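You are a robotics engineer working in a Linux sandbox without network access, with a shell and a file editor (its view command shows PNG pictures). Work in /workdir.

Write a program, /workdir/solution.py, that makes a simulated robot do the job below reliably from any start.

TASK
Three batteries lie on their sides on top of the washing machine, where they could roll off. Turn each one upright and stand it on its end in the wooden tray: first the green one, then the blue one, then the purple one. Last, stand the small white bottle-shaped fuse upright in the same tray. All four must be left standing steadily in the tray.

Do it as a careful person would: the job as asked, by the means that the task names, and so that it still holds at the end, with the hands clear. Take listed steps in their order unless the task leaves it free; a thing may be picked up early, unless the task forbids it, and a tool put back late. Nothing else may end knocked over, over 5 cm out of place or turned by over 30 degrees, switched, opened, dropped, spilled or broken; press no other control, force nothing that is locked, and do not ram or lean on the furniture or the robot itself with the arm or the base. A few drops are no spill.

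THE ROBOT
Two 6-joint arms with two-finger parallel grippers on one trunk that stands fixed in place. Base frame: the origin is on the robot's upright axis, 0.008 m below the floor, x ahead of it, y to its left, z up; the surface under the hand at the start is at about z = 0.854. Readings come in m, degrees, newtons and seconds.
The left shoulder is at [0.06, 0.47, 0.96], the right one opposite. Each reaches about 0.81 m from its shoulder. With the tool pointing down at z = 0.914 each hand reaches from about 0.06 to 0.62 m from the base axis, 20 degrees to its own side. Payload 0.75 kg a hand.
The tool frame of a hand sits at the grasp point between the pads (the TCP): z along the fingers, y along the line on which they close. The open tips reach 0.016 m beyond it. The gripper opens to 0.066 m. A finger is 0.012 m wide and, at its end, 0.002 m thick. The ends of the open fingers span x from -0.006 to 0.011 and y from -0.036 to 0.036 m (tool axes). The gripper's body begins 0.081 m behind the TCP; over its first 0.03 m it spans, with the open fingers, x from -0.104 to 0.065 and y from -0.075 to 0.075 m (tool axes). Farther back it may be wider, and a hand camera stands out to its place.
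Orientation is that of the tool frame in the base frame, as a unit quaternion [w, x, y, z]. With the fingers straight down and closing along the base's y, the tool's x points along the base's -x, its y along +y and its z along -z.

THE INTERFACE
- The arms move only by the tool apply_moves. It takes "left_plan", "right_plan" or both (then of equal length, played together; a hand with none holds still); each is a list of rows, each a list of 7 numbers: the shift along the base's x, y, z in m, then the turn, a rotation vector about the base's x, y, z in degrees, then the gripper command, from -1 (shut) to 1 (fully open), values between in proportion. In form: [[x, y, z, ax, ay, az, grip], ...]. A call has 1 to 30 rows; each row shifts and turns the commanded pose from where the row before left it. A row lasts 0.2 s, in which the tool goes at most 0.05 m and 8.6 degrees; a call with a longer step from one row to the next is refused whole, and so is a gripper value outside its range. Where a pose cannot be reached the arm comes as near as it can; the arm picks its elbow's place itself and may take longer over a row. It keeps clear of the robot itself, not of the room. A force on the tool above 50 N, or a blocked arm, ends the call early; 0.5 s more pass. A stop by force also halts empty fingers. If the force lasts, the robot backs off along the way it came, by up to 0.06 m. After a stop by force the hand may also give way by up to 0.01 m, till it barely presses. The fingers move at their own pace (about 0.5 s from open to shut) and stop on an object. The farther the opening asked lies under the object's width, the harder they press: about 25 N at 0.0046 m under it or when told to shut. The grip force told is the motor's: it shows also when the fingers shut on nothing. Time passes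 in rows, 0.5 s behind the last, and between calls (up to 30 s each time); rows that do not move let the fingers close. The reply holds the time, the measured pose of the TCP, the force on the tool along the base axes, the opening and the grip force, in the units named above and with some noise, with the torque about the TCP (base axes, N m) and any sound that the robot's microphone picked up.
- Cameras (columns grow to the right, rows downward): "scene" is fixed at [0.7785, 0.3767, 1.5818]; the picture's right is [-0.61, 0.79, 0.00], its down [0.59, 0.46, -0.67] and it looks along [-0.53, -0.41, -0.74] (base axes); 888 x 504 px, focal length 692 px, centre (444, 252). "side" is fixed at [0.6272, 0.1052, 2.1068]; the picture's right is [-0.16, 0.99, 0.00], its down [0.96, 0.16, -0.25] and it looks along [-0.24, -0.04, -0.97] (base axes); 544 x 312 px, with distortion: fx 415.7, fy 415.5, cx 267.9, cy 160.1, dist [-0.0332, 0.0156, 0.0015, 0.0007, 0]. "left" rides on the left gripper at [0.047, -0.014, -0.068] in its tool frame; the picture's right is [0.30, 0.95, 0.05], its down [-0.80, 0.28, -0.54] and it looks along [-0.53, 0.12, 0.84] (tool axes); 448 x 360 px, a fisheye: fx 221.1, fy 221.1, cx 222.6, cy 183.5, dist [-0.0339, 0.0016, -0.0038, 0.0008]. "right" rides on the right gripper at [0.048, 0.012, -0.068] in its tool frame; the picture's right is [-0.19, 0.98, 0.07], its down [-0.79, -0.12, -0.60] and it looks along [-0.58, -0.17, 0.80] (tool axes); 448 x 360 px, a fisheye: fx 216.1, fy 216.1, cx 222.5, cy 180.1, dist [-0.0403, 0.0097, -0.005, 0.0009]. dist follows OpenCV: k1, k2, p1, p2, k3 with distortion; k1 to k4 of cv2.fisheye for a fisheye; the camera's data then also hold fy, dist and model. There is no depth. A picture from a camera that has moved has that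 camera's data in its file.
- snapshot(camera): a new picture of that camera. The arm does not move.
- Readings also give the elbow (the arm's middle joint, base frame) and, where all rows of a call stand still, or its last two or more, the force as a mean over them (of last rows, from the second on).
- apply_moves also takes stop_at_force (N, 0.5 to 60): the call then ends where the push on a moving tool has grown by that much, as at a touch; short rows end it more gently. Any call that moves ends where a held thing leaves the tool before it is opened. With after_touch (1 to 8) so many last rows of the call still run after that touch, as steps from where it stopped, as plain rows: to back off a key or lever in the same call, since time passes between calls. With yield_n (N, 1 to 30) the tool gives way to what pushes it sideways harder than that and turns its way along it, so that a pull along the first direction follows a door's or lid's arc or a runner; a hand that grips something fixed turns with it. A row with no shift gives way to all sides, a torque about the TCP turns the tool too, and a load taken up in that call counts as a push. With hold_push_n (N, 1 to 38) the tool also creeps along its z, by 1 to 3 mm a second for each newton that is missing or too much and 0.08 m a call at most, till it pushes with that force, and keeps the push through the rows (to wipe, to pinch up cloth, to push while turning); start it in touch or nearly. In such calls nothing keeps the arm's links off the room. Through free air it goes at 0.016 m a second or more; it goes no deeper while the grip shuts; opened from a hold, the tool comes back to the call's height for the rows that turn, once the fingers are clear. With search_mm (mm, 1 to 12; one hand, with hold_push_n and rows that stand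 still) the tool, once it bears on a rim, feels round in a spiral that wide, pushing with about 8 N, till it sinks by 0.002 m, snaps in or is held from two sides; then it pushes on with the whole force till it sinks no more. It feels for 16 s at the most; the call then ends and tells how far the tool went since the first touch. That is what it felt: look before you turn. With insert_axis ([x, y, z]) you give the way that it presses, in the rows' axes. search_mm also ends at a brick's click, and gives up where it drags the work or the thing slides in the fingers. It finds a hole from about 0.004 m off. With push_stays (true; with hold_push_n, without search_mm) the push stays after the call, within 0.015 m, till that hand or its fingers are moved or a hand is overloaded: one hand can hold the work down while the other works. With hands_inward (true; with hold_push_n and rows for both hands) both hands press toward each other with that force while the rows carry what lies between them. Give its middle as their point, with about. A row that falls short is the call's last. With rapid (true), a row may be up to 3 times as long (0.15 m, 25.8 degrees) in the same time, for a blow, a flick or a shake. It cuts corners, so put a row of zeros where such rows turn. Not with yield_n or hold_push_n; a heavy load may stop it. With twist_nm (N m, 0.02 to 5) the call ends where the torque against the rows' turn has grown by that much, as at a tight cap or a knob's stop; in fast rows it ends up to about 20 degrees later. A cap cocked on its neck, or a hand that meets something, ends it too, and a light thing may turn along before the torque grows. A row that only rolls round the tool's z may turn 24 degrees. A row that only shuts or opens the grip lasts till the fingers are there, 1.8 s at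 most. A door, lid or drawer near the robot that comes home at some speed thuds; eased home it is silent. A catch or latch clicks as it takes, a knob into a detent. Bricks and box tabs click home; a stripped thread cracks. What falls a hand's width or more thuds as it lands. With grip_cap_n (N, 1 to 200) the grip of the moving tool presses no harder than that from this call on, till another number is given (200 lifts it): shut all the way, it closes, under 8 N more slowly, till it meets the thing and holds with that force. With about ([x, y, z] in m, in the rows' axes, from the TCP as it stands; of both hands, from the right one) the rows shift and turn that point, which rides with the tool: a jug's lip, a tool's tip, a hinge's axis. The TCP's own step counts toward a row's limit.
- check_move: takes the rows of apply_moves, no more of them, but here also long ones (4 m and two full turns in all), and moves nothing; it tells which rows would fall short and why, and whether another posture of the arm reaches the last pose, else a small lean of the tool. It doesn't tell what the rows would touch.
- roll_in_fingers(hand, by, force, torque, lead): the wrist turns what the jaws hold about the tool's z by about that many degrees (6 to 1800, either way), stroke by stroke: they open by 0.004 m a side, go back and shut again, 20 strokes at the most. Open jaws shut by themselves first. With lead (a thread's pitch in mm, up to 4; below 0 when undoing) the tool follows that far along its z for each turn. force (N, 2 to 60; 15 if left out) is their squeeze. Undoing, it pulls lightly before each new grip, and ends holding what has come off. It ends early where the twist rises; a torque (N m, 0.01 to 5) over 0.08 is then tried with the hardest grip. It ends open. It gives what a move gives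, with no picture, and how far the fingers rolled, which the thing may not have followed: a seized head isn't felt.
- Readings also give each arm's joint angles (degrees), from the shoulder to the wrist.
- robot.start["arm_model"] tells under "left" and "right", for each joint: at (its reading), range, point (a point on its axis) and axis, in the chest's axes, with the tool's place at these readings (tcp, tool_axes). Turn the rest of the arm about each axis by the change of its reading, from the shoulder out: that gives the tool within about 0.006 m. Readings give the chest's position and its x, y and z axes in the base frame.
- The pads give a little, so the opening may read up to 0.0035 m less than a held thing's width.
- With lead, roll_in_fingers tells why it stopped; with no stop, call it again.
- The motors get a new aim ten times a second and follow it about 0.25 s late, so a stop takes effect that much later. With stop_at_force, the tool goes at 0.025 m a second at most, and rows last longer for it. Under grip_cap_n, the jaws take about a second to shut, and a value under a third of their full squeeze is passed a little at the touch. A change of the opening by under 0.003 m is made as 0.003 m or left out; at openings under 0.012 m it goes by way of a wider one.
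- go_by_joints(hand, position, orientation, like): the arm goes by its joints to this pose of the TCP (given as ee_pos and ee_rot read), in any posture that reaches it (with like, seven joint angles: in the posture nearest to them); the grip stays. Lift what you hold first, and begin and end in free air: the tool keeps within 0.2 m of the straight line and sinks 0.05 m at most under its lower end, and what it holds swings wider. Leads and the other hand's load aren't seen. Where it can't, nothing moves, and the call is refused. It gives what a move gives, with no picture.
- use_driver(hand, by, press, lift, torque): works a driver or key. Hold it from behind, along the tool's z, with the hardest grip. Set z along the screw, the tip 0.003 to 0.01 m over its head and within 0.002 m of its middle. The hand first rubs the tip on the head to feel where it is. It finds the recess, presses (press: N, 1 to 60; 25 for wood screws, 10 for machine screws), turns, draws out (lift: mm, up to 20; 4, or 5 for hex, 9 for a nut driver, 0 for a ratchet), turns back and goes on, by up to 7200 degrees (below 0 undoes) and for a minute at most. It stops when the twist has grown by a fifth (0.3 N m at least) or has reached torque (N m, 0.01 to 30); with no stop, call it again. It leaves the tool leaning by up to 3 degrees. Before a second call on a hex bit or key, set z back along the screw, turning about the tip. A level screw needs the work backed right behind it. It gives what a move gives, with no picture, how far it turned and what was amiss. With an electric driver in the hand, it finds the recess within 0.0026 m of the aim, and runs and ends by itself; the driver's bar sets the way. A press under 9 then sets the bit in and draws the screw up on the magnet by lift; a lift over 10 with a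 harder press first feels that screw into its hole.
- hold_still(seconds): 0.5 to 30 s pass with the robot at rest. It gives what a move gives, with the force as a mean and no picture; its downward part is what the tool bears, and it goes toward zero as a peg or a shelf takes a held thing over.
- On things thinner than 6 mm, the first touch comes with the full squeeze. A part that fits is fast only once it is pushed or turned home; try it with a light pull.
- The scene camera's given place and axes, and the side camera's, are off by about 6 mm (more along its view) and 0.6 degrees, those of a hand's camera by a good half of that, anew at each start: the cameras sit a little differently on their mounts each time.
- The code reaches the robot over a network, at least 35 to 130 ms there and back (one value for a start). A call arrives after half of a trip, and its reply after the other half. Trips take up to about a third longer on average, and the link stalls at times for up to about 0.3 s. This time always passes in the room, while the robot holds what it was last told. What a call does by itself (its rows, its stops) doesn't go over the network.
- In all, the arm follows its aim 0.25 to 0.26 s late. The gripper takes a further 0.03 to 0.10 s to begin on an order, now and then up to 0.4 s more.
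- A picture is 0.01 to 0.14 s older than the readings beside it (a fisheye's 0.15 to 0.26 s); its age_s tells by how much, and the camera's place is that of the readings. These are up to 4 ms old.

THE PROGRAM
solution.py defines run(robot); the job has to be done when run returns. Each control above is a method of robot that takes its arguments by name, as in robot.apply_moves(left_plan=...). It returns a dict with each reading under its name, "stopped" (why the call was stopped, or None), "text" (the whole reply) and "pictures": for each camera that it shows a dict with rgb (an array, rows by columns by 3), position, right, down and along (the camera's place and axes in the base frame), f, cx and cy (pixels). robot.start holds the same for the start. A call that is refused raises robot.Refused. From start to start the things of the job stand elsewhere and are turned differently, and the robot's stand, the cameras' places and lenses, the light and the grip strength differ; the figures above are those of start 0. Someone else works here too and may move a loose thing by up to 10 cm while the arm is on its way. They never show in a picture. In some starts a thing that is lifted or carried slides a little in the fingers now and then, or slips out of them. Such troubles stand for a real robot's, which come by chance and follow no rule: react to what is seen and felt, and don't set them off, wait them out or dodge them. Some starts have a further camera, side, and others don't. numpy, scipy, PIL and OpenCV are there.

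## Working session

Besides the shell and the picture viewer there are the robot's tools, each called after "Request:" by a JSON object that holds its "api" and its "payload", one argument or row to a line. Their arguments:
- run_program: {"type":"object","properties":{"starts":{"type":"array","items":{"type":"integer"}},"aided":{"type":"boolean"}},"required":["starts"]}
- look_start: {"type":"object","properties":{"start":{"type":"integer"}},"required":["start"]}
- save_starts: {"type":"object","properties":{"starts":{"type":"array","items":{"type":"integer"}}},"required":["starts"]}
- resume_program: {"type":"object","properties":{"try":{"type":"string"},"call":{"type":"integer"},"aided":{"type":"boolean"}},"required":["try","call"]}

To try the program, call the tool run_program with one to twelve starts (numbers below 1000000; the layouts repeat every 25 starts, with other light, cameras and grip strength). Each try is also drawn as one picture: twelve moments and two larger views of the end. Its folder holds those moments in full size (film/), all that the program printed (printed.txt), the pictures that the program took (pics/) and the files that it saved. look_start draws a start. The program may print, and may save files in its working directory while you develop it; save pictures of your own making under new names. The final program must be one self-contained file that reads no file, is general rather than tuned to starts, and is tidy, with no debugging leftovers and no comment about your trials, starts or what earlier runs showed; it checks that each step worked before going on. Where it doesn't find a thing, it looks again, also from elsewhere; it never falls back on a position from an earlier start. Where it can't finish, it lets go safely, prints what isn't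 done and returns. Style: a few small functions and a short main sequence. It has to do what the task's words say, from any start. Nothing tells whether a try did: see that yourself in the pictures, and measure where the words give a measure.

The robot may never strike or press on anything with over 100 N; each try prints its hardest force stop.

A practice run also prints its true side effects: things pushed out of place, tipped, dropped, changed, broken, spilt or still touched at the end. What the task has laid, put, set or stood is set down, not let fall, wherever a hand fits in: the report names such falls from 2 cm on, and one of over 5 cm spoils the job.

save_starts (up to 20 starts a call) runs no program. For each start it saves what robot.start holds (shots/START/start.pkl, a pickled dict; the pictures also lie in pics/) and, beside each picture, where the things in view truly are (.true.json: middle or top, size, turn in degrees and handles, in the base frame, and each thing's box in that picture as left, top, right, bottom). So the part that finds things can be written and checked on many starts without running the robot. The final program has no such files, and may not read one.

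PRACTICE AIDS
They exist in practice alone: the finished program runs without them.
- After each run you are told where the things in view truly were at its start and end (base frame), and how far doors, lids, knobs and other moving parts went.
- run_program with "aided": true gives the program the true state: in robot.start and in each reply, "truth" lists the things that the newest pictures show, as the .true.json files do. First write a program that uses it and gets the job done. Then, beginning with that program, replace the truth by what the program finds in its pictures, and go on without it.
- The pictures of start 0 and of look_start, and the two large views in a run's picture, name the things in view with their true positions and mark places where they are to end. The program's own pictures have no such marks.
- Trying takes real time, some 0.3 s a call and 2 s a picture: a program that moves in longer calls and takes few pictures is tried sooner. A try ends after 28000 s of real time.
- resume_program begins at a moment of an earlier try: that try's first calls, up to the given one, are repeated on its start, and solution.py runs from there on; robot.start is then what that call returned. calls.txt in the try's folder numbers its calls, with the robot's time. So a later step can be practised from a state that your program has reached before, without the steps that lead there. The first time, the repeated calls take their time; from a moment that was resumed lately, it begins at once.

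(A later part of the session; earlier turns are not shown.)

Request:
{"api": "run_program", "payload": {
  "starts": [200,201,202,203,204,205,206,207,208,221,222,223]
}}

```text
start 200: the program ran to its end; ended at 258 s after 154 calls; force stops 0; side effects: none; picture: runs/018_start200/film.png
truly, at the start (base frame, m): rechargeable cell middle [0.406, 0.194, 0.861], turned -34.0 degrees; peg tray top [0.528, 0.064, 0.858], turned -71.0 degrees; rechargeable cell middle [0.346, 0.083, 0.861], turned -90.0 degrees; rechargeable cell middle [0.366, 0.03, 0.861], turned -173.0 degrees; bottle fuse middle [0.347, -0.089, 0.875], turned 13.0 degrees; washing machine power button middle [0.288, -0.167, 0.808], slid to -0.0 (shut 0.0, open 0.003); soap drawer middle [0.35, 0.253, 0.786], slid to 0.0 (shut 0.0, open 0.19); washing machine program dial middle [0.263, 0.064, 0.805], turned to -24.0 degrees (shut -120.0, open 120.0); washing machine start button middle [0.291, -0.207, 0.808], slid to -0.0 (shut 0.0, open 0.003); peg tray middle [0.528, 0.064, 0.866], turned -71.0 degrees; beaker middle [0.749, 0.291, 0.902], turned 111.0 degrees
truly, at the end (base frame, m): rechargeable cell middle [0.595, 0.055, 0.883], turned 90.0 degrees; peg tray top [0.528, 0.064, 0.858], turned -71.0 degrees; rechargeable cell middle [0.537, 0.037, 0.883], turned 21.0 degrees; rechargeable cell middle [0.518, 0.093, 0.883], turned 30.0 degrees; bottle fuse middle [0.462, 0.074, 0.879], turned -25.0 degrees; washing machine start button middle [0.291, -0.207, 0.808], slid to -0.0 (shut 0.0, open 0.003); washing machine power button middle [0.288, -0.167, 0.808], slid to -0.0 (shut 0.0, open 0.003); soap drawer middle [0.35, 0.253, 0.786], slid to 0.0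 (shut 0.0, open 0.19); dryer water tank middle [0.451, -0.444, 0.797], turned -85.0 degrees; washing machine program dial middle [0.263, 0.064, 0.805], turned to -24.0 degrees (shut -120.0, open 120.0); peg tray middle [0.528, 0.064, 0.866], turned -71.0 degrees; tumble dryer program dial middle [0.308, -0.665, 0.802], turned to -100.0 degrees (shut -100.0, open 100.0)
truly, parts that move: washing machine power button slides from 0 (shut) to 3 (open) mm: -0 at the start, -0 to -0 on the way, -0 at the end; soap drawer slides from 0 (shut) to 190 (open) mm: 0 at the start, 0 to 0 on the way, 0 at the end; washing machine program dial turns from -120 (shut) to 120 (open) degrees: -24 at the start, -24 to -24 on the way, -24 at the end; washing machine start button slides from 0 (shut) to 3 (open) mm: -0 at the start, -0 to -0 on the way, -0 at the end; tumble dryer program dial turns from -100 (shut) to 100 (open) degrees: -100 at the start, -100 to -100 on the way, -100 at the end; washing machine door turns from 0 (shut) to 125 (open) degrees: 0 at the start, 0 to 0 on the way, 0 at the end

start 201: the program ran to its end; ended at 337 s after 198 calls; force stops 0; side effects: none; picture: runs/018_start201/film.png
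truly, at the start (base frame, m): rechargeable cell middle [0.45, 0.246, 0.862], turned 90.0 degrees; peg tray top [0.547, 0.039, 0.859], turned -109.0 degrees; rechargeable cell middle [0.381, 0.039, 0.862], turned 158.0 degrees; rechargeable cell middle [0.438, 0.168, 0.862], turned -156.0 degrees; bottle fuse middle [0.495, -0.097, 0.876], turned 126.0 degrees; washing machine power button middle [0.289, -0.159, 0.809], slid to -0.0 (shut 0.0, open 0.003); washing machine start button middle [0.286, -0.199, 0.809], slid to -0.0 (shut 0.0, open 0.003); washing machine program dial middle [0.299, 0.073, 0.806], turned to -24.0 degrees (shut -120.0, open 120.0); soap drawer middle [0.414, 0.247, 0.787], slid to 0.0 (shut 0.0, open 0.19); peg tray middle [0.547, 0.039, 0.867], turned -109.0 degrees; beaker middle [0.673, 0.27, 0.902], turned 40.0 degrees
truly, at the end (base frame, m): rechargeable cell middle [0.615, 0.047, 0.884], turned 80.0 degrees; peg tray top [0.547, 0.039, 0.859], turned -109.0 degrees; rechargeable cell middle [0.591, -0.007, 0.884], turned 60.0 degrees; rechargeable cell middle [0.536, 0.014, 0.884], turned 10.0 degrees; bottle fuse middle [0.482, 0.031, 0.88], turned 141.0 degrees; washing machine start button middle [0.286, -0.199, 0.809], slid to -0.0 (shut 0.0, open 0.003); washing machine power button middle [0.289, -0.159, 0.809], slid to -0.0 (shut 0.0, open 0.003); soap drawer middle [0.414, 0.247, 0.787], slid to 0.0 (shut 0.0, open 0.19); dryer water tank middle [0.408, -0.458, 0.798], turned -94.0 degrees; washing machine program dial middle [0.299, 0.073, 0.806], turned to -24.0 degrees (shut -120.0, open 120.0); peg tray middle [0.547, 0.039, 0.867], turned -109.0 degrees; beaker middle [0.673, 0.27, 0.902], turned 40.0 degrees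; tumble dryer program dial middle [0.233, -0.655, 0.803], turned to -100.0 degrees (shut -100.0, open 100.0)
truly, parts that move: washing machine power button slides from 0 (shut) to 3 (open) mm: -0 at the start, -0 to -0 on the way, -0 at the end; washing machine start button slides from 0 (shut) to 3 (open) mm: -0 at the start, -0 to -0 on the way, -0 at the end; washing machine program dial turns from -120 (shut) to 120 (open) degrees: -24 at the start, -24 to -24 on the way, -24 at the end; soap drawer slides from 0 (shut) to 190 (open) mm: 0 at the start, 0 to 0 on the way, 0 at the end; tumble dryer program dial turns from -100 (shut) to 100 (open) degrees: -100 at the start, -100 to -100 on the way, -100 at the end; washing machine door turns from 0 (shut) to 125 (open) degrees: 0 at the start, 0 to 0 on the way, 0 at the end
Setback - the left hand was held up while on its way
Setback - a move was refused: row 1 steps farther than a row can; nothing moved

start 202: the program ran to its end; ended at 248 s after 153 calls; force stops 0; side effects: none; picture: runs/018_start202/film.png
truly, at the start (base frame, m): rechargeable cell middle [0.395, 0.177, 0.857], turned -163.0 degrees; peg tray top [0.498, 0.043, 0.853], turned -98.0 degrees; rechargeable cell middle [0.331, -0.086, 0.857], turned 30.0 degrees; rechargeable cell middle [0.313, 0.03, 0.857], turned -131.0 degrees; bottle fuse middle [0.402, -0.052, 0.871], turned -176.0 degrees; washing machine power button middle [0.258, -0.172, 0.804], slid to -0.0 (shut 0.0, open 0.003); washing machine start button middle [0.26, -0.212, 0.804], slid to -0.0 (shut 0.0, open 0.003); peg tray middle [0.498, 0.043, 0.862], turned -98.0 degrees; washing machine program dial middle [0.24, 0.059,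 0.801], turned to -24.0 degrees (shut -120.0, open 120.0); soap drawer middle [0.333, 0.246, 0.782], slid to 0.0 (shut 0.0, open 0.19); dryer water tank middle [0.412, -0.454, 0.793], turned -87.0 degrees
truly, at the end (base frame, m): rechargeable cell middle [0.559, 0.063, 0.878], turned 100.0 degrees; peg tray top [0.498, 0.043, 0.853], turned -98.0 degrees; rechargeable cell middle [0.555, 0.003, 0.878], turned 150.0 degrees; rechargeable cell middle [0.504, 0.075, 0.878], turned -10.0 degrees; bottle fuse middle [0.493, 0.014, 0.875], turned 176.0 degrees; washing machine start button middle [0.26, -0.212, 0.804], slid to -0.0 (shut 0.0, open 0.003); washing machine power button middle [0.258, -0.172, 0.804], slid to -0.0 (shut 0.0, open 0.003); soap drawer middle [0.333, 0.246, 0.782], slid to 0.0 (shut 0.0, open 0.19); dryer water tank middle [0.412, -0.454, 0.793], turned -87.0 degrees; washing machine program dial middle [0.24, 0.059, 0.801], turned to -24.0 degrees (shut -120.0, open 120.0); peg tray middle [0.498, 0.043, 0.862], turned -98.0 degrees; tumble dryer program dial middle [0.262, -0.671, 0.798], turned to -100.0 degrees (shut -100.0, open 100.0)
truly, parts that move: washing machine power button slides from 0 (shut) to 3 (open) mm: -0 at the start, -0 to -0 on the way, -0 at the end; washing machine start button slides from 0 (shut) to 3 (open) mm: -0 at the start, -0 to -0 on the way, -0 at the end; washing machine program dial turns from -120 (shut) to 120 (open) degrees: -24 at the start, -24 to -24 on the way, -24 at the end; soap drawer slides from 0 (shut) to 190 (open) mm: 0 at the start, 0 to 0 on the way, 0 at the end; tumble dryer program dial turns from -100 (shut) to 100 (open) degrees: -100 at the start, -100 to -100 on the way,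 -100 at the end; washing machine door turns from 0 (shut) to 125 (open) degrees: 0 at the start, 0 to 0 on the way, 0 at the end

start 203: the program ran to its end; ended at 379 s after 221 calls; force stops 0; side effects: none; picture: runs/018_start203/film.png
truly, at the start (base frame, m): rechargeable cell middle [0.498, -0.192, 0.853], turned 96.0 degrees; peg tray top [0.66, -0.081, 0.849], turned -109.0 degrees; rechargeable cell middle [0.466, 0.017, 0.853], turned 88.0 degrees; rechargeable cell middle [0.511, 0.191, 0.853], turned 163.0 degrees; bottle fuse middle [0.625, -0.183, 0.866], turned -128.0 degrees; tumble dryer program dial middle [0.287, -0.754, 0.793], turned to -100.0 degrees (shut -100.0, open 100.0); washing machine program dial middle [0.391, -0.031, 0.796], turned to -24.0 degrees (shut -120.0, open 120.0); dryer water tank middle [0.473, -0.566, 0.788], turned -97.0 degrees; tumble dryer start button middle [0.266, -0.983, 0.799], slid to -0.0 (shut 0.0, open 0.003); artificial blossom tree middle [0.562, -0.666, 1.472], turned -96.0 degrees; soap drawer middle [0.515, 0.137, 0.778], slid to 0.0 (shut 0.0, open 0.19)
truly, at the end (base frame, m): rechargeable cell middle [0.67, -0.053, 0.874], turned -58.0 degrees; peg tray top [0.66, -0.081, 0.849], turned -109.0 degrees; rechargeable cell middle [0.461, -0.027, 0.853], turned -132.0 degrees; rechargeable cell middle [0.511, 0.191, 0.853], turned 163.0 degrees; bottle fuse middle [0.625, -0.183, 0.866], turned -128.0 degrees; washing machine start button middle [0.364, -0.302, 0.799], slid to -0.0 (shut 0.0, open 0.003); washing machine power button middle [0.369, -0.262, 0.799], slid to -0.0 (shut 0.0, open 0.003); washing machine program dial middle [0.391, -0.031, 0.796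], turned to -24.0 degrees (shut -120.0, open 120.0); dryer water tank middle [0.473, -0.566, 0.788], turned -97.0 degrees; soap drawer middle [0.515, 0.137, 0.778], slid to 0.0 (shut 0.0, open 0.19)
truly, parts that move: tumble dryer program dial turns from -100 (shut) to 100 (open) degrees: -100 at the start, -100 to -100 on the way, -100 at the end; washing machine program dial turns from -120 (shut) to 120 (open) degrees: -24 at the start, -24 to -24 on the way, -24 at the end; tumble dryer start button slides from 0 (shut) to 3 (open) mm: -0 at the start, -0 to -0 on the way, -0 at the end; soap drawer slides from 0 (shut) to 190 (open) mm: 0 at the start, 0 to 0 on the way, 0 at the end; washing machine start button slides from 0 (shut) to 3 (open) mm: -0 at the start, -0 to -0 on the way, -0 at the end; washing machine power button slides from 0 (shut) to 3 (open) mm: -0 at the start, -0 to -0 on the way, -0 at the end; washing machine door turns from 0 (shut) to 125 (open) degrees: 0 at the start, 0 to 0 on the way, 0 at the end; washing machine drum shell turns from 0 (shut) to 120 (open) degrees: 0 at the start, 0 to 0 on the way, 0 at the end
Setback - blue: isn't where it was seen before
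Setback - blue: doesn't lie as it seemed to
Setback - blue: doesn't lie as it seemed to
Setback - blue: doesn't lie as it seemed to
Setback - the left arm was stopped: stopped in row 4 (left hand): the held thing left the tool; the commanded pose is now the measured one
Setback - blue: doesn't lie as it seemed to
Not done: blue, purple, fuse

start 204: the program ran to its end; ended at 290 s after 180 calls; force stops 0; side effects: none; picture: runs/018_start204/film.png
truly, at the start (base frame, m): rechargeable cell middle [0.367, -0.054, 0.857], turned 15.0 degrees; peg tray top [0.538, 0.009, 0.853], turned -84.0 degrees; recycling stand middle [-2.068, -1.564, 0.353], turned -88.0 degrees; rechargeable cell middle [0.339, 0.246, 0.857], turned -69.0 degrees; rechargeable cell middle [0.426, 0.15, 0.857], turned 48.0 degrees; bottle fuse middle [0.45, -0.1, 0.87], turned 107.0 degrees; washing machine power button middle [0.289, -0.2, 0.803], slid to -0.0 (shut 0.0, open 0.003); washing machine start button middle [0.29, -0.24, 0.803], slid to -0.0 (shut 0.0, open 0.003); washing machine program dial middle [0.278, 0.031, 0.8], turned to -24.0 degrees (shut -120.0, open 120.0); peg tray middle [0.538, 0.009, 0.862], turned -84.0 degrees; soap drawer middle [0.377, 0.215, 0.782], slid to 0.0 (shut 0.0, open 0.19); gel for burns tube middle [0.685, -0.191, 0.905], turned 28.0 degrees; lid middle [0.747, -0.1, 1.039], turned 83.0 degrees; furniture polish can middle [0.747, -0.1, 0.947], turned 83.0 degrees
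truly, at the end (base frame, m): rechargeable cell middle [0.599, -0.016, 0.878], turned 159.0 degrees; peg tray top [0.538, 0.009, 0.853], turned -84.0 degrees; recycling stand middle [-2.068, -1.564, 0.353], turned -88.0 degrees; rechargeable cell middle [0.594, 0.049, 0.878], turned 31.0 degrees; rechargeable cell middle [0.534, 0.041, 0.878], turned 10.0 degrees; bottle fuse middle [0.476, 0.031, 0.874], turned 59.0 degrees; washing machine start button middle [0.29, -0.24, 0.803], slid to -0.0 (shut 0.0, open 0.003); washing machine power button middle [0.289, -0.2, 0.803], slid to -0.0 (shut 0.0, open 0.003); soap drawer middle [0.377, 0.215, 0.782], slid to 0.0 (shut 0.0, open 0.19); dryer water tank middle [0.436, -0.487, 0.792], turned -89.0 degrees; washing machine program dial middle [0.278, 0.031, 0.8], turned to -24.0 degrees (shut -120.0, open 120.0); peg tray middle [0.538, 0.009, 0.862], turned -84.0 degrees
truly, parts that move: washing machine power button slides from 0 (shut) to 3 (open) mm: -0 at the start, -0 to -0 on the way, -0 at the end; washing machine start button slides from 0 (shut) to 3 (open) mm: -0 at the start, -0 to -0 on the way, -0 at the end; washing machine program dial turns from -120 (shut) to 120 (open) degrees: -24 at the start, -24 to -24 on the way, -24 at the end; soap drawer slides from 0 (shut) to 190 (open) mm: 0 at the start, 0 to 0 on the way, 0 at the end; washing machine door turns from 0 (shut) to 125 (open) degrees: 0 at the start, 0 to 0 on the way, 0 at the end

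start 205: the program ran to its end; ended at 234 s after 150 calls; force stops 0; side effects: none; picture: runs/018_start205/film.png
truly, at the start (base frame, m): rechargeable cell middle [0.414, 0.224, 0.854], turned 81.0 degrees; peg tray top [0.529, 0.12, 0.851], turned -101.0 degrees; rechargeable cell middle [0.41, 0.302, 0.854], turned 91.0 degrees; rechargeable cell middle [0.422, -0.005, 0.854], turned -161.0 degrees; bottle fuse middle [0.458, -0.055, 0.868], turned -144.0 degrees; washing machine power button middle [0.306, -0.115, 0.801], slid to -0.0 (shut 0.0, open 0.003); washing machine start button middle [0.31, -0.155, 0.801], slid to -0.0 (shut 0.0, open 0.003); washing machine program dial middle [0.276, 0.115, 0.798], turned to -24.0 degrees (shut -120.0, open 120.0); peg tray middle [0.529, 0.12, 0.859], turned -101.0 degrees; soap drawer middle [0.359, 0.307, 0.779], slid to 0.0 (shut 0.0, open 0.19); dryer water tank middle [0.476, -0.388, 0.79], turned -84.0 degrees
truly, at the end (base frame, m): rechargeable cell middle [0.593, 0.138, 0.876], turned 100.0 degrees; peg tray top [0.529, 0.12, 0.851], turned -101.0 degrees; rechargeable cell middle [0.581, 0.08, 0.876], turned 70.0 degrees; rechargeable cell middle [0.536, 0.151, 0.876], turned -10.0 degrees; bottle fuse middle [0.525, 0.092, 0.872], turned 154.0 degrees; soap drawer middle [0.359, 0.307, 0.779], slid to 0.0 (shut 0.0, open 0.19); washing machine start button middle [0.31, -0.155, 0.801], slid to -0.0 (shut 0.0, open 0.003); washing machine power button middle [0.306, -0.115, 0.801], slid to -0.0 (shut 0.0, open 0.003); washing machine program dial middle [0.276, 0.115, 0.798], turned to -24.0 degrees (shut -120.0, open 120.0); dryer water tank middle [0.476, -0.388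, 0.79], turned -84.0 degrees; peg tray middle [0.529, 0.12, 0.859], turned -101.0 degrees; tumble dryer program dial middle [0.338, -0.613, 0.795], turned to -100.0 degrees (shut -100.0, open 100.0)
truly, parts that move: washing machine power button slides from 0 (shut) to 3 (open) mm: -0 at the start, -0 to -0 on the way, -0 at the end; washing machine start button slides from 0 (shut) to 3 (open) mm: -0 at the start, -0 to -0 on the way, -0 at the end; washing machine program dial turns from -120 (shut) to 120 (open) degrees: -24 at the start, -24 to -24 on the way, -24 at the end; soap drawer slides from 0 (shut) to 190 (open) mm: 0 at the start, 0 to 0 on the way, 0 at the end; tumble dryer program dial turns from -100 (shut) to 100 (open) degrees: -100 at the start, -100 to -100 on the way, -100 at the end; washing machine door turns from 0 (shut) to 125 (open) degrees: 0 at the start, 0 to 0 on the way, 0 at the end

start 206: the program ran to its end; ended at 366 s after 216 calls; force stops 0; side effects: none; picture: runs/018_start206/film.png
truly, at the start (base frame, m): rechargeable cell middle [0.401, 0.068, 0.859], turned 46.0 degrees; peg tray top [0.538, 0.083, 0.855], turned -97.0 degrees; recycling stand middle [-2.016, -1.59, 0.356], turned -86.0 degrees; rechargeable cell middle [0.371, 0.013, 0.859], turned -13.0 degrees; rechargeable cell middle [0.391, 0.206, 0.859], turned 94.0 degrees; bottle fuse middle [0.447, -0.037, 0.873], turned 29.0 degrees; washing machine program dial middle [0.281, 0.075, 0.803], turned to -24.0 degrees (shut -120.0, open 120.0); washing machine power button middle [0.299, -0.156, 0.806], slid to -0.0 (shut 0.0, open 0.003); washing machine start button middle [0.301, -0.196, 0.806], slid to -0.0 (shut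 0.0, open 0.003); soap drawer middle [0.374, 0.262, 0.784], slid to 0.0 (shut 0.0, open 0.19); peg tray middle [0.538, 0.083, 0.864], turned -97.0 degrees; beaker middle [0.613, 0.305, 0.899], turned 61.0 degrees
truly, at the end (base frame, m): rechargeable cell middle [0.601, 0.103, 0.88], turned 100.0 degrees; peg tray top [0.538, 0.082, 0.855], turned -97.0 degrees; recycling stand middle [-2.016, -1.59, 0.356], turned -86.0 degrees; rechargeable cell middle [0.593, 0.046, 0.88], turned 70.0 degrees; rechargeable cell middle [0.481, 0.118, 0.88], turned 90.0 degrees; bottle fuse middle [0.534, 0.052, 0.877], turned -21.0 degrees; washing machine start button middle [0.301, -0.196, 0.806], slid to -0.0 (shut 0.0, open 0.003); washing machine power button middle [0.299, -0.156, 0.806], slid to -0.0 (shut 0.0, open 0.003); soap drawer middle [0.374, 0.262, 0.784], slid to 0.0 (shut 0.0, open 0.19); dryer water tank middle [0.454, -0.438, 0.795], turned -87.0 degrees; washing machine program dial middle [0.281, 0.075, 0.803], turned to -24.0 degrees (shut -120.0, open 120.0); beaker middle [0.613, 0.305, 0.899], turned 61.0 degrees; peg tray middle [0.538, 0.082, 0.864], turned -97.0 degrees; tumble dryer program dial middle [0.304, -0.655, 0.8], turned to -100.0 degrees (shut -100.0, open 100.0)
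truly, parts that move: washing machine program dial turns from -120 (shut) to 120 (open) degrees: -24 at the start, -24 to -24 on the way, -24 at the end; washing machine power button slides from 0 (shut) to 3 (open) mm: -0 at the start, -0 to -0 on the way, -0 at the end; washing machine start button slides from 0 (shut) to 3 (open) mm: -0 at the start, -0 to -0 on the way, -0 at the end; soap drawer slides from 0 (shut) to 190 (open) mm: 0 at the start, 0 to 0 on the way, 0 at the end; tumble dryer program dial turns from -100 (shut) to 100 (open) degrees: -100 at the start, -100 to -100 on the way, -100 at the end; washing machine door turns from 0 (shut) to 125 (open) degrees: 0 at the start, 0 to 0 on the way, 0 at the end

start 207: the program ran to its end; ended at 348 s after 204 calls; force stops 0; side effects: none; picture: runs/018_start207/film.png
truly, at the start (base frame, m): rechargeable cell middle [0.451, 0.135, 0.856], turned 84.0 degrees; peg tray top [0.537, 0.038, 0.853], turned -90.0 degrees; recycling stand middle [-2.098, -1.514, 0.353], turned -89.0 degrees; rechargeable cell middle [0.365, -0.094, 0.856], turned 179.0 degrees; rechargeable cell middle [0.366, 0.046, 0.856], turned -143.0 degrees; bottle fuse middle [0.408, -0.012, 0.87], turned -73.0 degrees; washing machine program dial middle [0.271, 0.045, 0.8], turned to -24.0 degrees (shut -120.0, open 120.0); soap drawer middle [0.373, 0.228, 0.781], slid to 0.0 (shut 0.0, open 0.19); peg tray middle [0.537, 0.038, 0.861], turned -90.0 degrees; washing machine power button middle [0.279, -0.186, 0.803], slid to -0.0 (shut 0.0, open 0.003); washing machine start button middle [0.279, -0.226, 0.803], slid to -0.0 (shut 0.0, open 0.003); beaker middle [0.691, 0.244, 0.897], turned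 56.0 degrees
truly, at the end (base frame, m): rechargeable cell middle [0.597, 0.007, 0.878], turned 50.0 degrees; peg tray top [0.537, 0.038, 0.853], turned -90.0 degrees; recycling stand middle [-2.098, -1.514, 0.353], turned -89.0 degrees; rechargeable cell middle [0.595, 0.067, 0.878], turned 98.0 degrees; rechargeable cell middle [0.476, 0.068, 0.878], turned -145.0 degrees; bottle fuse middle [0.538, 0.07, 0.874], turned -156.0 degrees; washing machine start button middle [0.279, -0.226, 0.803], slid to -0.0 (shut 0.0, open 0.003); washing machine power button middle [0.279, -0.186, 0.803], slid to -0.0 (shut 0.0, open 0.003); soap drawer middle [0.373, 0.228, 0.781], slid to 0.0 (shut 0.0, open 0.19); dryer water tank middle [0.421, -0.475, 0.792], turned -90.0 degrees; washing machine program dial middle [0.271, 0.045, 0.8], turned to -24.0 degrees (shut -120.0, open 120.0); peg tray middle [0.537, 0.038, 0.861], turned -90.0 degrees; beaker middle [0.691, 0.244, 0.897], turned 56.0 degrees; tumble dryer program dial middle [0.261, -0.685, 0.797], turned to -100.0 degrees (shut -100.0, open 100.0)
truly, parts that move: washing machine program dial turns from -120 (shut) to 120 (open) degrees: -24 at the start, -24 to -24 on the way, -24 at the end; soap drawer slides from 0 (shut) to 190 (open) mm: 0 at the start, 0 to 0 on the way, 0 at the end; washing machine power button slides from 0 (shut) to 3 (open) mm: -0 at the start, -0 to -0 on the way, -0 at the end; washing machine start button slides from 0 (shut) to 3 (open) mm: -0 at the start, -0 to -0 on the way, -0 at the end; tumble dryer program dial turns from -100 (shut) to 100 (open) degrees: -100 at the start, -100 to -100 on the way, -100 at the end; washing machine door turns from 0 (shut) to 125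 (open) degrees: 0 at the start, 0 to 0 on the way, 0 at the end
Setback - purple: isn't where it was seen before

start 208: the program ran to its end; ended at 254 s after 164 calls; force stops 0; side effects: none; picture: runs/018_start208/film.png
truly, at the start (base frame, m): rechargeable cell middle [0.377, 0.192, 0.857], turned -65.0 degrees; peg tray top [0.543, 0.096, 0.854], turned -74.0 degrees; recycling stand middle [-2.081, -1.476, 0.354], turned -88.0 degrees; rechargeable cell middle [0.408, 0.253, 0.857], turned 162.0 degrees; rechargeable cell middle [0.379, 0.085, 0.857], turned 115.0 degrees; bottle fuse middle [0.548, -0.001, 0.871], turned 11.0 degrees; washing machine power button middle [0.28, -0.118, 0.804], slid to -0.0 (shut 0.0, open 0.003); washing machine start button middle [0.28, -0.158, 0.804], slid to -0.0 (shut 0.0, open 0.003); washing machine program dial middle [0.269, 0.113, 0.801], turned to -24.0 degrees (shut -120.0, open 120.0); peg tray middle [0.543, 0.096, 0.863], turned -74.0 degrees; soap drawer middle [0.368, 0.297, 0.782], slid to 0.0 (shut 0.0, open 0.19); lid middle [0.693, 0.31, 1.099], turned -135.0 degrees; fabric softener middle [0.693, 0.31, 0.982], turned -135.0 degrees
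truly, at the end (base frame, m): rechargeable cell middle [0.608, 0.083, 0.879], turned -50.0 degrees; peg tray top [0.544, 0.096, 0.854], turned -74.0 degrees; recycling stand middle [-2.081, -1.476, 0.354], turned -88.0 degrees; rechargeable cell middle [0.593, 0.141, 0.879], turned 110.0 degrees; rechargeable cell middle [0.535, 0.127, 0.879], turned 20.0 degrees; bottle fuse middle [0.552, 0.068, 0.875], turned 3.0 degrees; washing machine start button middle [0.28, -0.158, 0.804], slid to -0.0 (shut 0.0, open 0.003); soap drawer middle [0.368, 0.297, 0.782], slid to 0.0 (shut 0.0, open 0.19); dryer water tank middle [0.425, -0.405, 0.793], turned -89.0 degrees; washing machine power button middle [0.28, -0.118, 0.804], slid to -0.0 (shut 0.0, open 0.003); washing machine program dial middle [0.269, 0.113, 0.801], turned to -24.0 degrees (shut -120.0, open 120.0); peg tray middle [0.544, 0.096, 0.863], turned -74.0 degrees; tumble dryer program dial middle [0.268, -0.617, 0.798], turned to -100.0 degrees (shut -100.0, open 100.0); lid middle [0.693, 0.31, 1.099], turned -135.0 degrees; fabric softener middle [0.693, 0.31, 0.982], turned -135.0 degrees
truly, parts that move: washing machine power button slides from 0 (shut) to 3 (open) mm: -0 at the start, -0 to -0 on the way, -0 at the end; washing machine start button slides from 0 (shut) to 3 (open) mm: -0 at the start, -0 to -0 on the way, -0 at the end; washing machine program dial turns from -120 (shut) to 120 (open) degrees: -24 at the start, -24 to -24 on the way, -24 at the end; soap drawer slides from 0 (shut) to 190 (open) mm: 0 at the start, 0 to 0 on the way, 0 at the end; tumble dryer program dial turns from -100 (shut) to 100 (open) degrees: -100 at the start, -100 to -100 on the way, -100 at the end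; washing machine door turns from 0 (shut) to 125 (open) degrees: 0 at the start, 0 to 0 on the way, 0 at the end
Setback - green: isn't where it was seen before

start 221: the program ran to its end; ended at 248 s after 157 calls; force stops 0; side effects: none; picture: runs/018_start221/film.png
truly, at the start (base frame, m): rechargeable cell middle [0.374, 0.054, 0.855], turned 111.0 degrees; peg tray top [0.527, 0.049, 0.852], turned -92.0 degrees; rechargeable cell middle [0.411, -0.123, 0.855], turned -74.0 degrees; rechargeable cell middle [0.44, 0.205, 0.855], turned 81.0 degrees; bottle fuse middle [0.356, -0.015, 0.869], turned -158.0 degrees; washing machine power button middle [0.285, -0.163, 0.802], slid to -0.0 (shut 0.0, open 0.003); washing machine start button middle [0.286, -0.203, 0.802], slid to -0.0 (shut 0.0, open 0.003); washing machine program dial middle [0.272, 0.069, 0.799], turned to -24.0 degrees (shut -120.0, open 120.0); soap drawer middle [0.369, 0.254, 0.78], slid to 0.0 (shut 0.0, open 0.19); peg tray middle [0.527, 0.049, 0.861], turned -92.0 degrees; dryer water tank middle [0.434, -0.448, 0.791], turned -88.0 degrees
truly, at the end (base frame, m): rechargeable cell middle [0.587, 0.018, 0.877], turned 69.0 degrees; peg tray top [0.527, 0.049, 0.852], turned -92.0 degrees; rechargeable cell middle [0.525, 0.018, 0.877], turned 169.0 degrees; rechargeable cell middle [0.592, 0.071, 0.877], turned 9.0 degrees; bottle fuse middle [0.529, 0.081, 0.873], turned 117.0 degrees; washing machine start button middle [0.286, -0.203, 0.802], slid to -0.0 (shut 0.0, open 0.003); washing machine power button middle [0.285, -0.163, 0.802], slid to -0.0 (shut 0.0, open 0.003); soap drawer middle [0.369, 0.254, 0.78], slid to 0.0 (shut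 0.0, open 0.19); dryer water tank middle [0.434, -0.448, 0.791], turned -88.0 degrees; washing machine program dial middle [0.272, 0.069, 0.799], turned to -24.0 degrees (shut -120.0, open 120.0); peg tray middle [0.527, 0.049, 0.861], turned -92.0 degrees; tumble dryer program dial middle [0.28, -0.662, 0.796], turned to -100.0 degrees (shut -100.0, open 100.0)
truly, parts that move: washing machine power button slides from 0 (shut) to 3 (open) mm: -0 at the start, -0 to -0 on the way, -0 at the end; washing machine start button slides from 0 (shut) to 3 (open) mm: -0 at the start, -0 to -0 on the way, -0 at the end; washing machine program dial turns from -120 (shut) to 120 (open) degrees: -24 at the start, -24 to -24 on the way, -24 at the end; soap drawer slides from 0 (shut) to 190 (open) mm: 0 at the start, 0 to 0 on the way, 0 at the end; tumble dryer program dial turns from -100 (shut) to 100 (open) degrees: -100 at the start, -100 to -100 on the way, -100 at the end; washing machine door turns from 0 (shut) to 125 (open) degrees: 0 at the start, 0 to 0 on the way, 0 at the end

start 222: the program ran to its end; ended at 270 s after 169 calls; force stops 0; side effects: none; picture: runs/018_start222/film.png
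truly, at the start (base frame, m): rechargeable cell middle [0.471, 0.206, 0.861], turned -146.0 degrees; peg tray top [0.527, 0.057, 0.857], turned -103.0 degrees; rechargeable cell middle [0.393, 0.164, 0.861], turned -5.0 degrees; rechargeable cell middle [0.373, -0.048, 0.861], turned -4.0 degrees; bottle fuse middle [0.46, -0.071, 0.874], turned -22.0 degrees; washing machine program dial middle [0.257, 0.093, 0.804], turned to -24.0 degrees (shut -120.0, open 120.0); washing machine power button middle [0.256, -0.139, 0.807], slid to -0.0 (shut 0.0, open 0.003); soap drawer middle [0.366, 0.272, 0.786], slid to 0.0 (shut 0.0, open 0.19); peg tray middle [0.527, 0.057, 0.866], turned -103.0 degrees; washing machine start button middle [0.254, -0.179, 0.807], slid to -0.0 (shut 0.0, open 0.003); beaker middle [0.682, 0.298, 0.901], turned 42.0 degrees
truly, at the end (base frame, m): rechargeable cell middle [0.592, 0.071, 0.882], turned 89.0 degrees; peg tray top [0.527, 0.057, 0.857], turned -103.0 degrees; rechargeable cell middle [0.579, 0.015, 0.882], turned -90.0 degrees; rechargeable cell middle [0.519, 0.029, 0.882], turned -180.0 degrees; bottle fuse middle [0.534, 0.089, 0.878], turned -86.0 degrees; washing machine start button middle [0.254, -0.179, 0.807], slid to -0.0 (shut 0.0, open 0.003); soap drawer middle [0.366, 0.272, 0.786], slid to 0.0 (shut 0.0, open 0.19); washing machine power button middle [0.256, -0.139, 0.807], slid to -0.0 (shut 0.0, open 0.003); dryer water tank middle [0.387, -0.433, 0.796], turned -92.0 degrees; washing machine program dial middle [0.257, 0.093, 0.804], turned to -24.0 degrees (shut -120.0, open 120.0); peg tray middle [0.527, 0.057, 0.866], turned -103.0 degrees; tumble dryer program dial middle [0.219, -0.636, 0.801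], turned to -100.0 degrees (shut -100.0, open 100.0); beaker middle [0.682, 0.298, 0.901], turned 42.0 degrees
truly, parts that move: washing machine program dial turns from -120 (shut) to 120 (open) degrees: -24 at the start, -24 to -24 on the way, -24 at the end; washing machine power button slides from 0 (shut) to 3 (open) mm: -0 at the start, -0 to -0 on the way, -0 at the end; soap drawer slides from 0 (shut) to 190 (open) mm: 0 at the start, 0 to 0 on the way, 0 at the end; washing machine start button slides from 0 (shut) to 3 (open) mm: -0 at the start, -0 to -0 on the way, -0 at the end; tumble dryer program dial turns from -100 (shut) to 100 (open) degrees: -100 at the start, -100 to -100 on the way, -100 at the end; washing machine door turns from 0 (shut) to 125 (open) degrees: 0 at the start, 0 to 0 on the way, 0 at the end
Setback - blue: isn't where it was seen before

start 223: the program ran to its end; ended at 372 s after 219 calls; force stops 0; side effects: none; picture: runs/018_start223/film.png
truly, at the start (base frame, m): rechargeable cell middle [0.425, -0.054, 0.852], turned 6.0 degrees; peg tray top [0.571, -0.026, 0.849], turned -80.0 degrees; recycling stand middle [-2.194, -1.296, 0.349], turned -94.0 degrees; rechargeable cell middle [0.52, 0.152, 0.852], turned 74.0 degrees; rechargeable cell middle [0.439, 0.229, 0.852], turned -4.0 degrees; bottle fuse middle [0.436, -0.182, 0.866], turned -55.0 degrees; washing machine power button middle [0.301, -0.205, 0.799], slid to -0.0 (shut 0.0, open 0.003); washing machine start button middle [0.297, -0.245, 0.799], slid to -0.0 (shut 0.0, open 0.003); washing machine program dial middle [0.316, 0.027, 0.796], turned to -24.0 degrees (shut -120.0, open 120.0); peg tray middle [0.571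, -0.026, 0.858], turned -80.0 degrees; soap drawer middle [0.435, 0.198, 0.777], slid to 0.0 (shut 0.0, open 0.19); dryer water tank middle [0.414, -0.506, 0.788], turned -95.0 degrees
truly, at the end (base frame, m): rechargeable cell middle [0.634, -0.046, 0.874], turned 110.0 degrees; peg tray top [0.571, -0.026, 0.849], turned -80.0 degrees; recycling stand middle [-2.194, -1.296, 0.349], turned -94.0 degrees; rechargeable cell middle [0.566, 0.005, 0.874], turned 21.0 degrees; rechargeable cell middle [0.508, -0.006, 0.874], turned 0.0 degrees; bottle fuse middle [0.516, -0.065, 0.87], turned -160.0 degrees; washing machine start button middle [0.297, -0.245, 0.799], slid to -0.0 (shut 0.0, open 0.003); washing machine power button middle [0.301, -0.205, 0.799], slid to -0.0 (shut 0.0, open 0.003); soap drawer middle [0.435, 0.198, 0.777], slid to 0.0 (shut 0.0, open 0.19); dryer water tank middle [0.414, -0.506, 0.788], turned -95.0 degrees; washing machine program dial middle [0.316, 0.027, 0.796], turned to -24.0 degrees (shut -120.0, open 120.0); peg tray middle [0.571, -0.026, 0.858], turned -80.0 degrees; beaker middle [0.686, 0.184, 0.893], turned -153.0 degrees
truly, parts that move: washing machine power button slides from 0 (shut) to 3 (open) mm: -0 at the start, -0 to -0 on the way, -0 at the end; washing machine start button slides from 0 (shut) to 3 (open) mm: -0 at the start, -0 to -0 on the way, -0 at the end; washing machine program dial turns from -120 (shut) to 120 (open) degrees: -24 at the start, -24 to -24 on the way, -24 at the end; soap drawer slides from 0 (shut) to 190 (open) mm: 0 at the start, 0 to 0 on the way, 0 at the end; washing machine door turns from 0 (shut) to 125 (open) degrees: 0 at the start, 0 to 0 on the way, 0 at the end
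```

View /workdir/runs/018_start203/film.png

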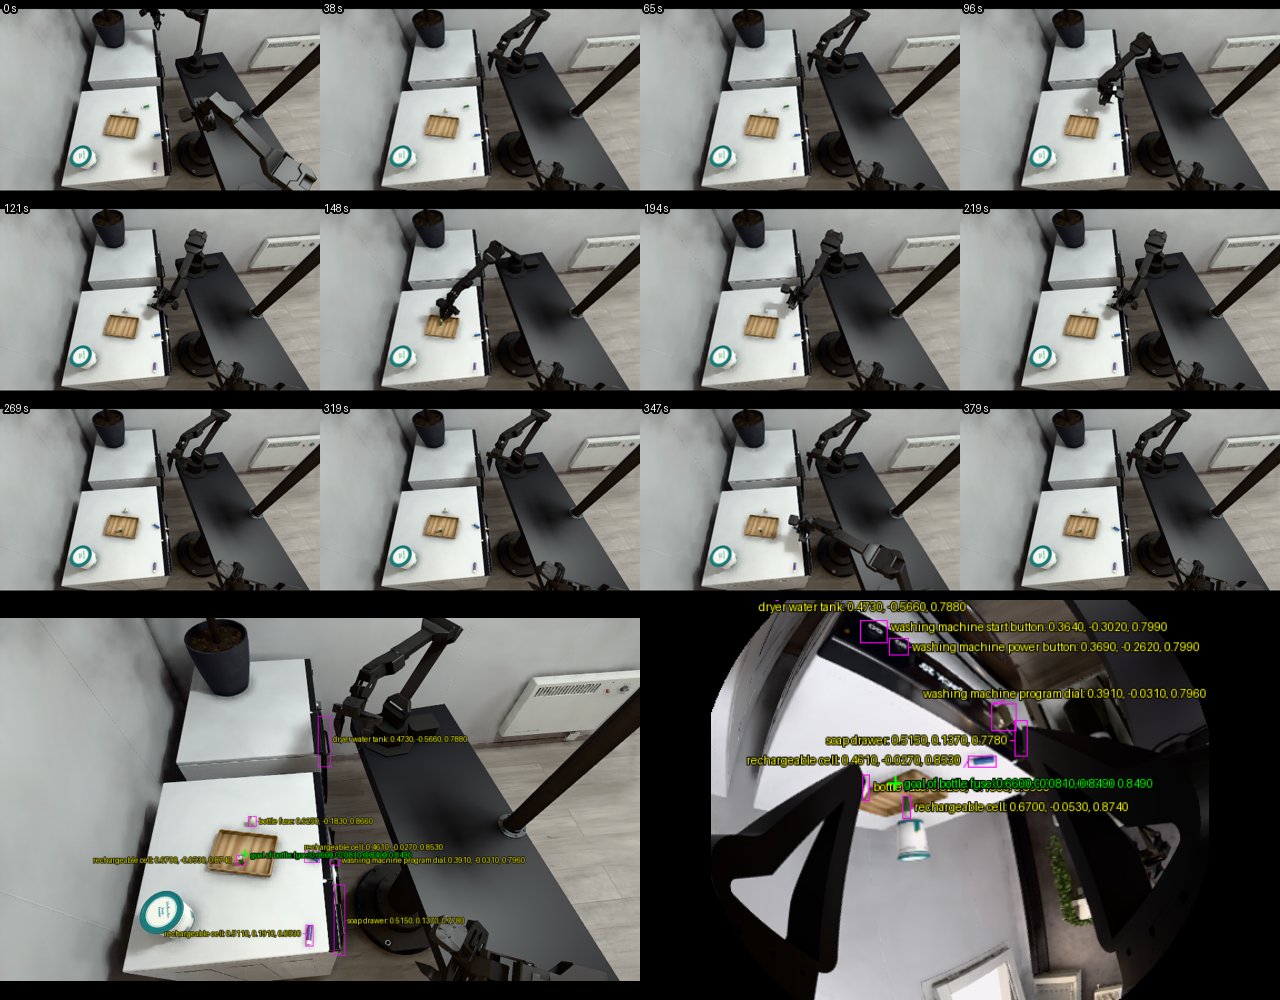

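```bash
cd /workdir; cat src/9_debug.py; ls runs/018_start203 runs/018_start203/pics | head -150 | tr '\n' ' '; head -c 1500 runs/018_start203/calls.txt
```

```text
# ---- development only
import pickle as _pk, copy as _cp, sys as _sys, traceback as _tb
np.set_printoptions(suppress=True, linewidth=200, formatter={'float': lambda x: '%.1f' % x})
_FAULTS = False
_TRAY_FAULT = False
_NO_SIDE = True
_LOG, _TXT, _FITS, _STATE = [], [], [], {}


def _say(*a):
    _TXT.append(' '.join(map(str, a)))


def _world(w):
    d = dict(w.__dict__); d['reading'] = {k: v for k, v in w.reading.items() if k not in ('pictures', 'arm_model')}
    d['belief'] = dict(w.belief.__dict__)
    return _cp.deepcopy(d)


def _caller():
    return '/'.join(f.name for f in _tb.extract_stack() if f.name in ('survey', 'calibrate', 'pick', 'set_down', 'check_load', 'recover', 'travel', 'settle', 'rise_to', 'park', 'give_up', 'touch_down', 'check_others'))


def DEBUG(k, l):
    w = _STATE.get('w')
    if k == 'snapshot':
        w = _STATE['w'] = l['self'].world
        _LOG.append(dict(kind='snap', camera=l['camera'], picture=l['picture'], world=_world(w), where=_caller(), truth=_STATE.get('truth')))
        _say('#%d' % sum(e['kind'] == 'snap' for e in _LOG[:-1]), 't=%.0f' % w.reading['time'], l['camera'], _caller())
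    elif k == 'fit':
        sh, go = l['shown'].sum(), l['good'].sum()
        if sh >= 14: _TXT[-1] += ' %s %d/%d' % (l['name'][:3], go, sh)
    elif k == 'ends':
        _TXT[-1] += '(%+.1f%+.1f)' % (l['ridge'], l['edges'])
    elif k == 'follow':
        a = l['self']; e = difference(l['path'][-1], a.tool)
        _say('   ', _caller(), a.hand[0], 'rows', len(l['ticks']) - 1, 'err', e[0], e[1])
    elif k == 'travel':
        _say('    travel level max %.0f' % (np.maximum(l['ramp'], l['needed']).max() - l['self'].world.top))
    elif k == 'survey':
        _say('SURVEY top %.1f' % w.top, *['%s %s %.0f%s s%.1f' % (n, w.place(n)[:2, 3], angle(*w.place(n)[:2, 0 if n == 'tray' else 2]), 'U' * int(is_upright(w.place(n))), w.head_signs.get(n, 0)) for n in w.places], 'missing', l['missing'], 'clutter', len(w.clutter), 'spots', len(w.bare_spots))
        _say('   offsets', w.belief['left', 'offset'], w.belief['right', 'offset'], 'sizes', np.array([w.belief[n, 'size'][0] for n in SHAPES]))
    elif k == 'plan':
        _STATE['cost'] = l['total'].min()
    elif k == 'target':
        _STATE['target'] = l['target']
    elif k == 'move':
        m = l['move']; t = m.source @ m.hold
        s = '%s %s cost %.0f tilt %.0f -> %s%s' % (l['name'], m.hand, _STATE['cost'], np.degrees(np.arcsin(-t[2, 0])), _STATE['target'][:2, 3].round(), 'T' * w.in_tray(_STATE['target'][:2, 3]) + ' open %.0f' % m.opening)
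        _say('MOVE', s)
    elif k == 'gripped':
        _say('    gap %.1f' % w.gap(l['move'].hand))
    elif k == 'load':
        h = l['hand']; p = inv(w.tool(h)) @ w.place(l['name'])
        _say('    in hand', p[:3, 3], 'pivot %.1f' % angle(p[2, 2], p[0, 2]), 'skew %.1f' % np.degrees(p[1, 2]), 'gap %.1f' % w.gap(h), 'at', w.place(l['name'])[:3, 3], 'tilt %.1f' % np.degrees(np.arccos(w.place(l['name'])[2, 2])))
    elif k == 'down':
        _say('    early %.1f' % l['early'])
        if 'truth' in l['self'].robot.start: l['self'].snapshot(l['hand'])


class _Spy:
    def __init__(self, robot):
        self.robot, self.start, self.Refused = robot, robot.start, robot.Refused
        if _NO_SIDE and 'truth' in robot.start: self.start = dict(robot.start, pictures={c: p for c, p in robot.start['pictures'].items() if c != 'side'})
        rng = np.random.default_rng(int(np.asarray(robot.start['pictures']['scene']['rgb']).sum()))
        self.faults = {CELLS[rng.integers(3)]: rng.uniform(.2, 1), 'fuse': rng.uniform(.1, 1)} if _FAULTS and 'truth' in robot.start else {}

    def apply_moves(self, **k):
        w = _STATE.get('w'); (key, rows), = k.items()
        if w and _caller() == 'set_down/travel' and w.load(key[:-5]) in self.faults:
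            n = max(1, int((len(rows) - 3) * self.faults.pop(w.load(key[:-5]))))
            rows = rows[:n] + [x[:6] + [2 * (w.gap(key[:-5]) + 5) / 66 - 1] for x in rows[n:n + 2]]
            self.robot.apply_moves(**{key: rows})
            r = dict(self.robot.apply_moves(**{key: [[0, 0, .004, 0, 0, 0, -1]] * 3}), stopped='TEST DROP %d' % n)
        else:
            r = self.robot.apply_moves(**k)
        _LOG.append(dict(kind='move', args=k, reply={a: b for a, b in r.items() if a != 'pictures'}))
        extra = [x for x in r['text'].split('\n') if not x.startswith(('time', 'left', 'right', 'chest'))]
        if extra: _say('    !!', extra)
        return r

    def snapshot(self, **k):
        r = self.robot.snapshot(**k); _STATE['truth'] = r.get('truth')
        return r


_run, _print, _pick = run, print, Job.pick


def _faulty_pick(self, name, move):
    _pick(self, name, move)
    w = self.world
    if _TRAY_FAULT and 'truth' in self.robot.start and name != 'green' and not _STATE.get(('tf', name)) and w.in_tray(_STATE['target'][:2, 3]):
        _STATE['tf', name] = True
        rng = np.random.default_rng(int(w.reading['time'] * 10))
        a = rng.uniform(0, 2 * np.pi); r = rng.uniform(12, 95); t = w.place('tray'); turn = rng.uniform(-15, 15)
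        m = nudged(t, (r * np.cos(a), r * np.sin(a), 0), (0, 0, turn)) @ inv(t)
        for n in [n for n in ORDER if w.is_done(n)] + ['tray']: w.places[n] = inv(w.support(n)) @ m @ w.support(n) @ w.places[n]
        print('TEST SHIFT', name, round(r), round(turn))


Job.pick = _faulty_pick


def print(*a):
    _say('>>', *a); _print(*a)


def run(robot):
    try:
        _run(_Spy(robot))
    finally:
        for e in _LOG:
            if e['kind'] == 'snap': e['picture'] = dict(e['picture'], rgb=cv2.imencode('.png', np.asarray(e['picture']['rgb'], np.uint8))[1])
        _pk.dump(_LOG, open('log.pkl', 'wb'))
        open('trace.txt', 'w').write('\n'.join(_TXT) + '\n')
runs/018_start203: calls.txt film film.png pics printed.txt solution.py  runs/018_start203/pics: 000_left.json 000_left.png 000_right.json 000_right.png 000_scene.json 000_scene.png 000_side.json 000_side.png 004_scene.json 004_scene.png 005_side.json 005_side.png 006_left.json 006_left.png 007_right.json 007_right.png 010_left.json 010_left.png 012_left.json 012_left.png 015_left.json 015_left.png 017_left.json 017_left.png 020_left.json 020_left.png 025_right.json 025_right.png 027_right.json 027_right.png 030_right.json 030_right.png 032_right.json 032_right.png 035_right.json 035_right.png 038_scene.json 038_scene.png 039_side.json 039_side.png 040_left.json 040_left.png 041_right.json 041_right.png 044_right.json 044_right.png 045_scene.json 045_scene.png 046_side.json 046_side.png 051_right.json 051_right.png 054_right.json 054_right.png 059_right.json 059_right.png 060_scene.json 060_scene.png 061_side.json 061_side.png 064_right.json 064_right.png 072_scene.json 072_scene.png 073_side.json 073_side.png 074_left.json 074_left.png 075_right.json 075_right.png 078_right.json 078_right.png 079_scene.json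 079_scene.png 080_side.json 080_side.png 086_right.json 086_right.png 090_right.json 090_right.png 094_right.json 094_right.png 095_scene.json 095_scene.png 096_side.json 096_side.png 099_right.json 099_right.png 110_scene.json 110_scene.png 111_side.json 111_side.png 112_left.json 112_left.png 113_right.json 113_right.png 116_right.json 116_right.png 117_scene.json 117_scene.png 118_side.json 118_side.png 122_right.json 122_right.png 127_right.json 127_right.png 132_right.json 132_right.png 133_scene.json 133_scene.png 134_side.json 134_side.png 137_right.json 137_right.png 145_scene.json 145_scene.png 146_side.json 146_side.png 147_left.json 147_left.png 148_right.json 148_right.png 150_right.json 150_right.png 151_scene.json 151_scene.png 152_side.json 152_side.png 155_right.json 155_right.png 159_right.json 159_right.png 163_right.json 163_right.png 164_scene.json 164_scene.png 165_side.json 165_side.png 167_right.json 167_right.png 174_scene.json 1 3.0 s apply_moves
2 8.0 s apply_moves
3 8.0 s snapshot
4 8.2 s snapshot
5 8.3 s snapshot
6 8.5 s snapshot
7 15.3 s apply_moves
8 15.3 s snapshot
9 20.0 s apply_moves
10 20.1 s snapshot
11 23.4 s apply_moves
12 23.4 s snapshot
13 26.7 s apply_moves
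14 26.8 s snapshot
15 31.7 s apply_moves
16 31.8 s snapshot
17 37.7 s apply_moves
18 43.5 s apply_moves
19 43.5 s snapshot
20 48.2 s apply_moves
21 48.2 s snapshot
22 51.4 s apply_moves
23 51.4 s snapshot
24 54.5 s apply_moves
25 54.5 s snapshot
26 59.4 s apply_moves
27 59.5 s snapshot
28 64.8 s apply_moves
29 64.8 s snapshot
30 65.0 s snapshot
31 65.1 s snapshot
32 65.2 s snapshot
33 74.7 s apply_moves
34 74.8 s snapshot
35 74.9 s snapshot
36 75.1 s snapshot
37 77.0 s apply_moves
38 78.9 s apply_moves
39 80.1 s apply_moves
40 80.1 s snapshot
41 81.8 s apply_moves
42 83.1 s apply_moves
43 83.2 s snapshot
44 90.2 s apply_moves
45 95.6 s apply_moves
46 95.7 s snapshot
47 95.9 s snapshot
48 96.1 s snapshot
49 98.3 s apply_moves
50 99.5 s apply_moves
51 99.5 s snapshot
52 103.5 s apply_moves
53 104.6 s apply_moves
54 107.5 s apply_moves
55 111.7 s apply_moves
56 113.1 s apply_moves
57 113.1 s snapshot
58 113.3 s snapshot
59 113.4 s snapshot
60 113.5 s snapshot
61 120.8 s apply_moves
62 120.8 s snapshot
63 121.0 s snapshot
64 121.1 s snapshot
65 123.0 s apply_moves
66 124.9 s apply_moves
67 126.1 s apply_moves
68 127.4 s apply_moves
69 127.5 s snapshot
70 129.3 s apply_moves
71 130.4 s apply_moves
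72 131.8 s apply_moves
73 131.8 s snap
```

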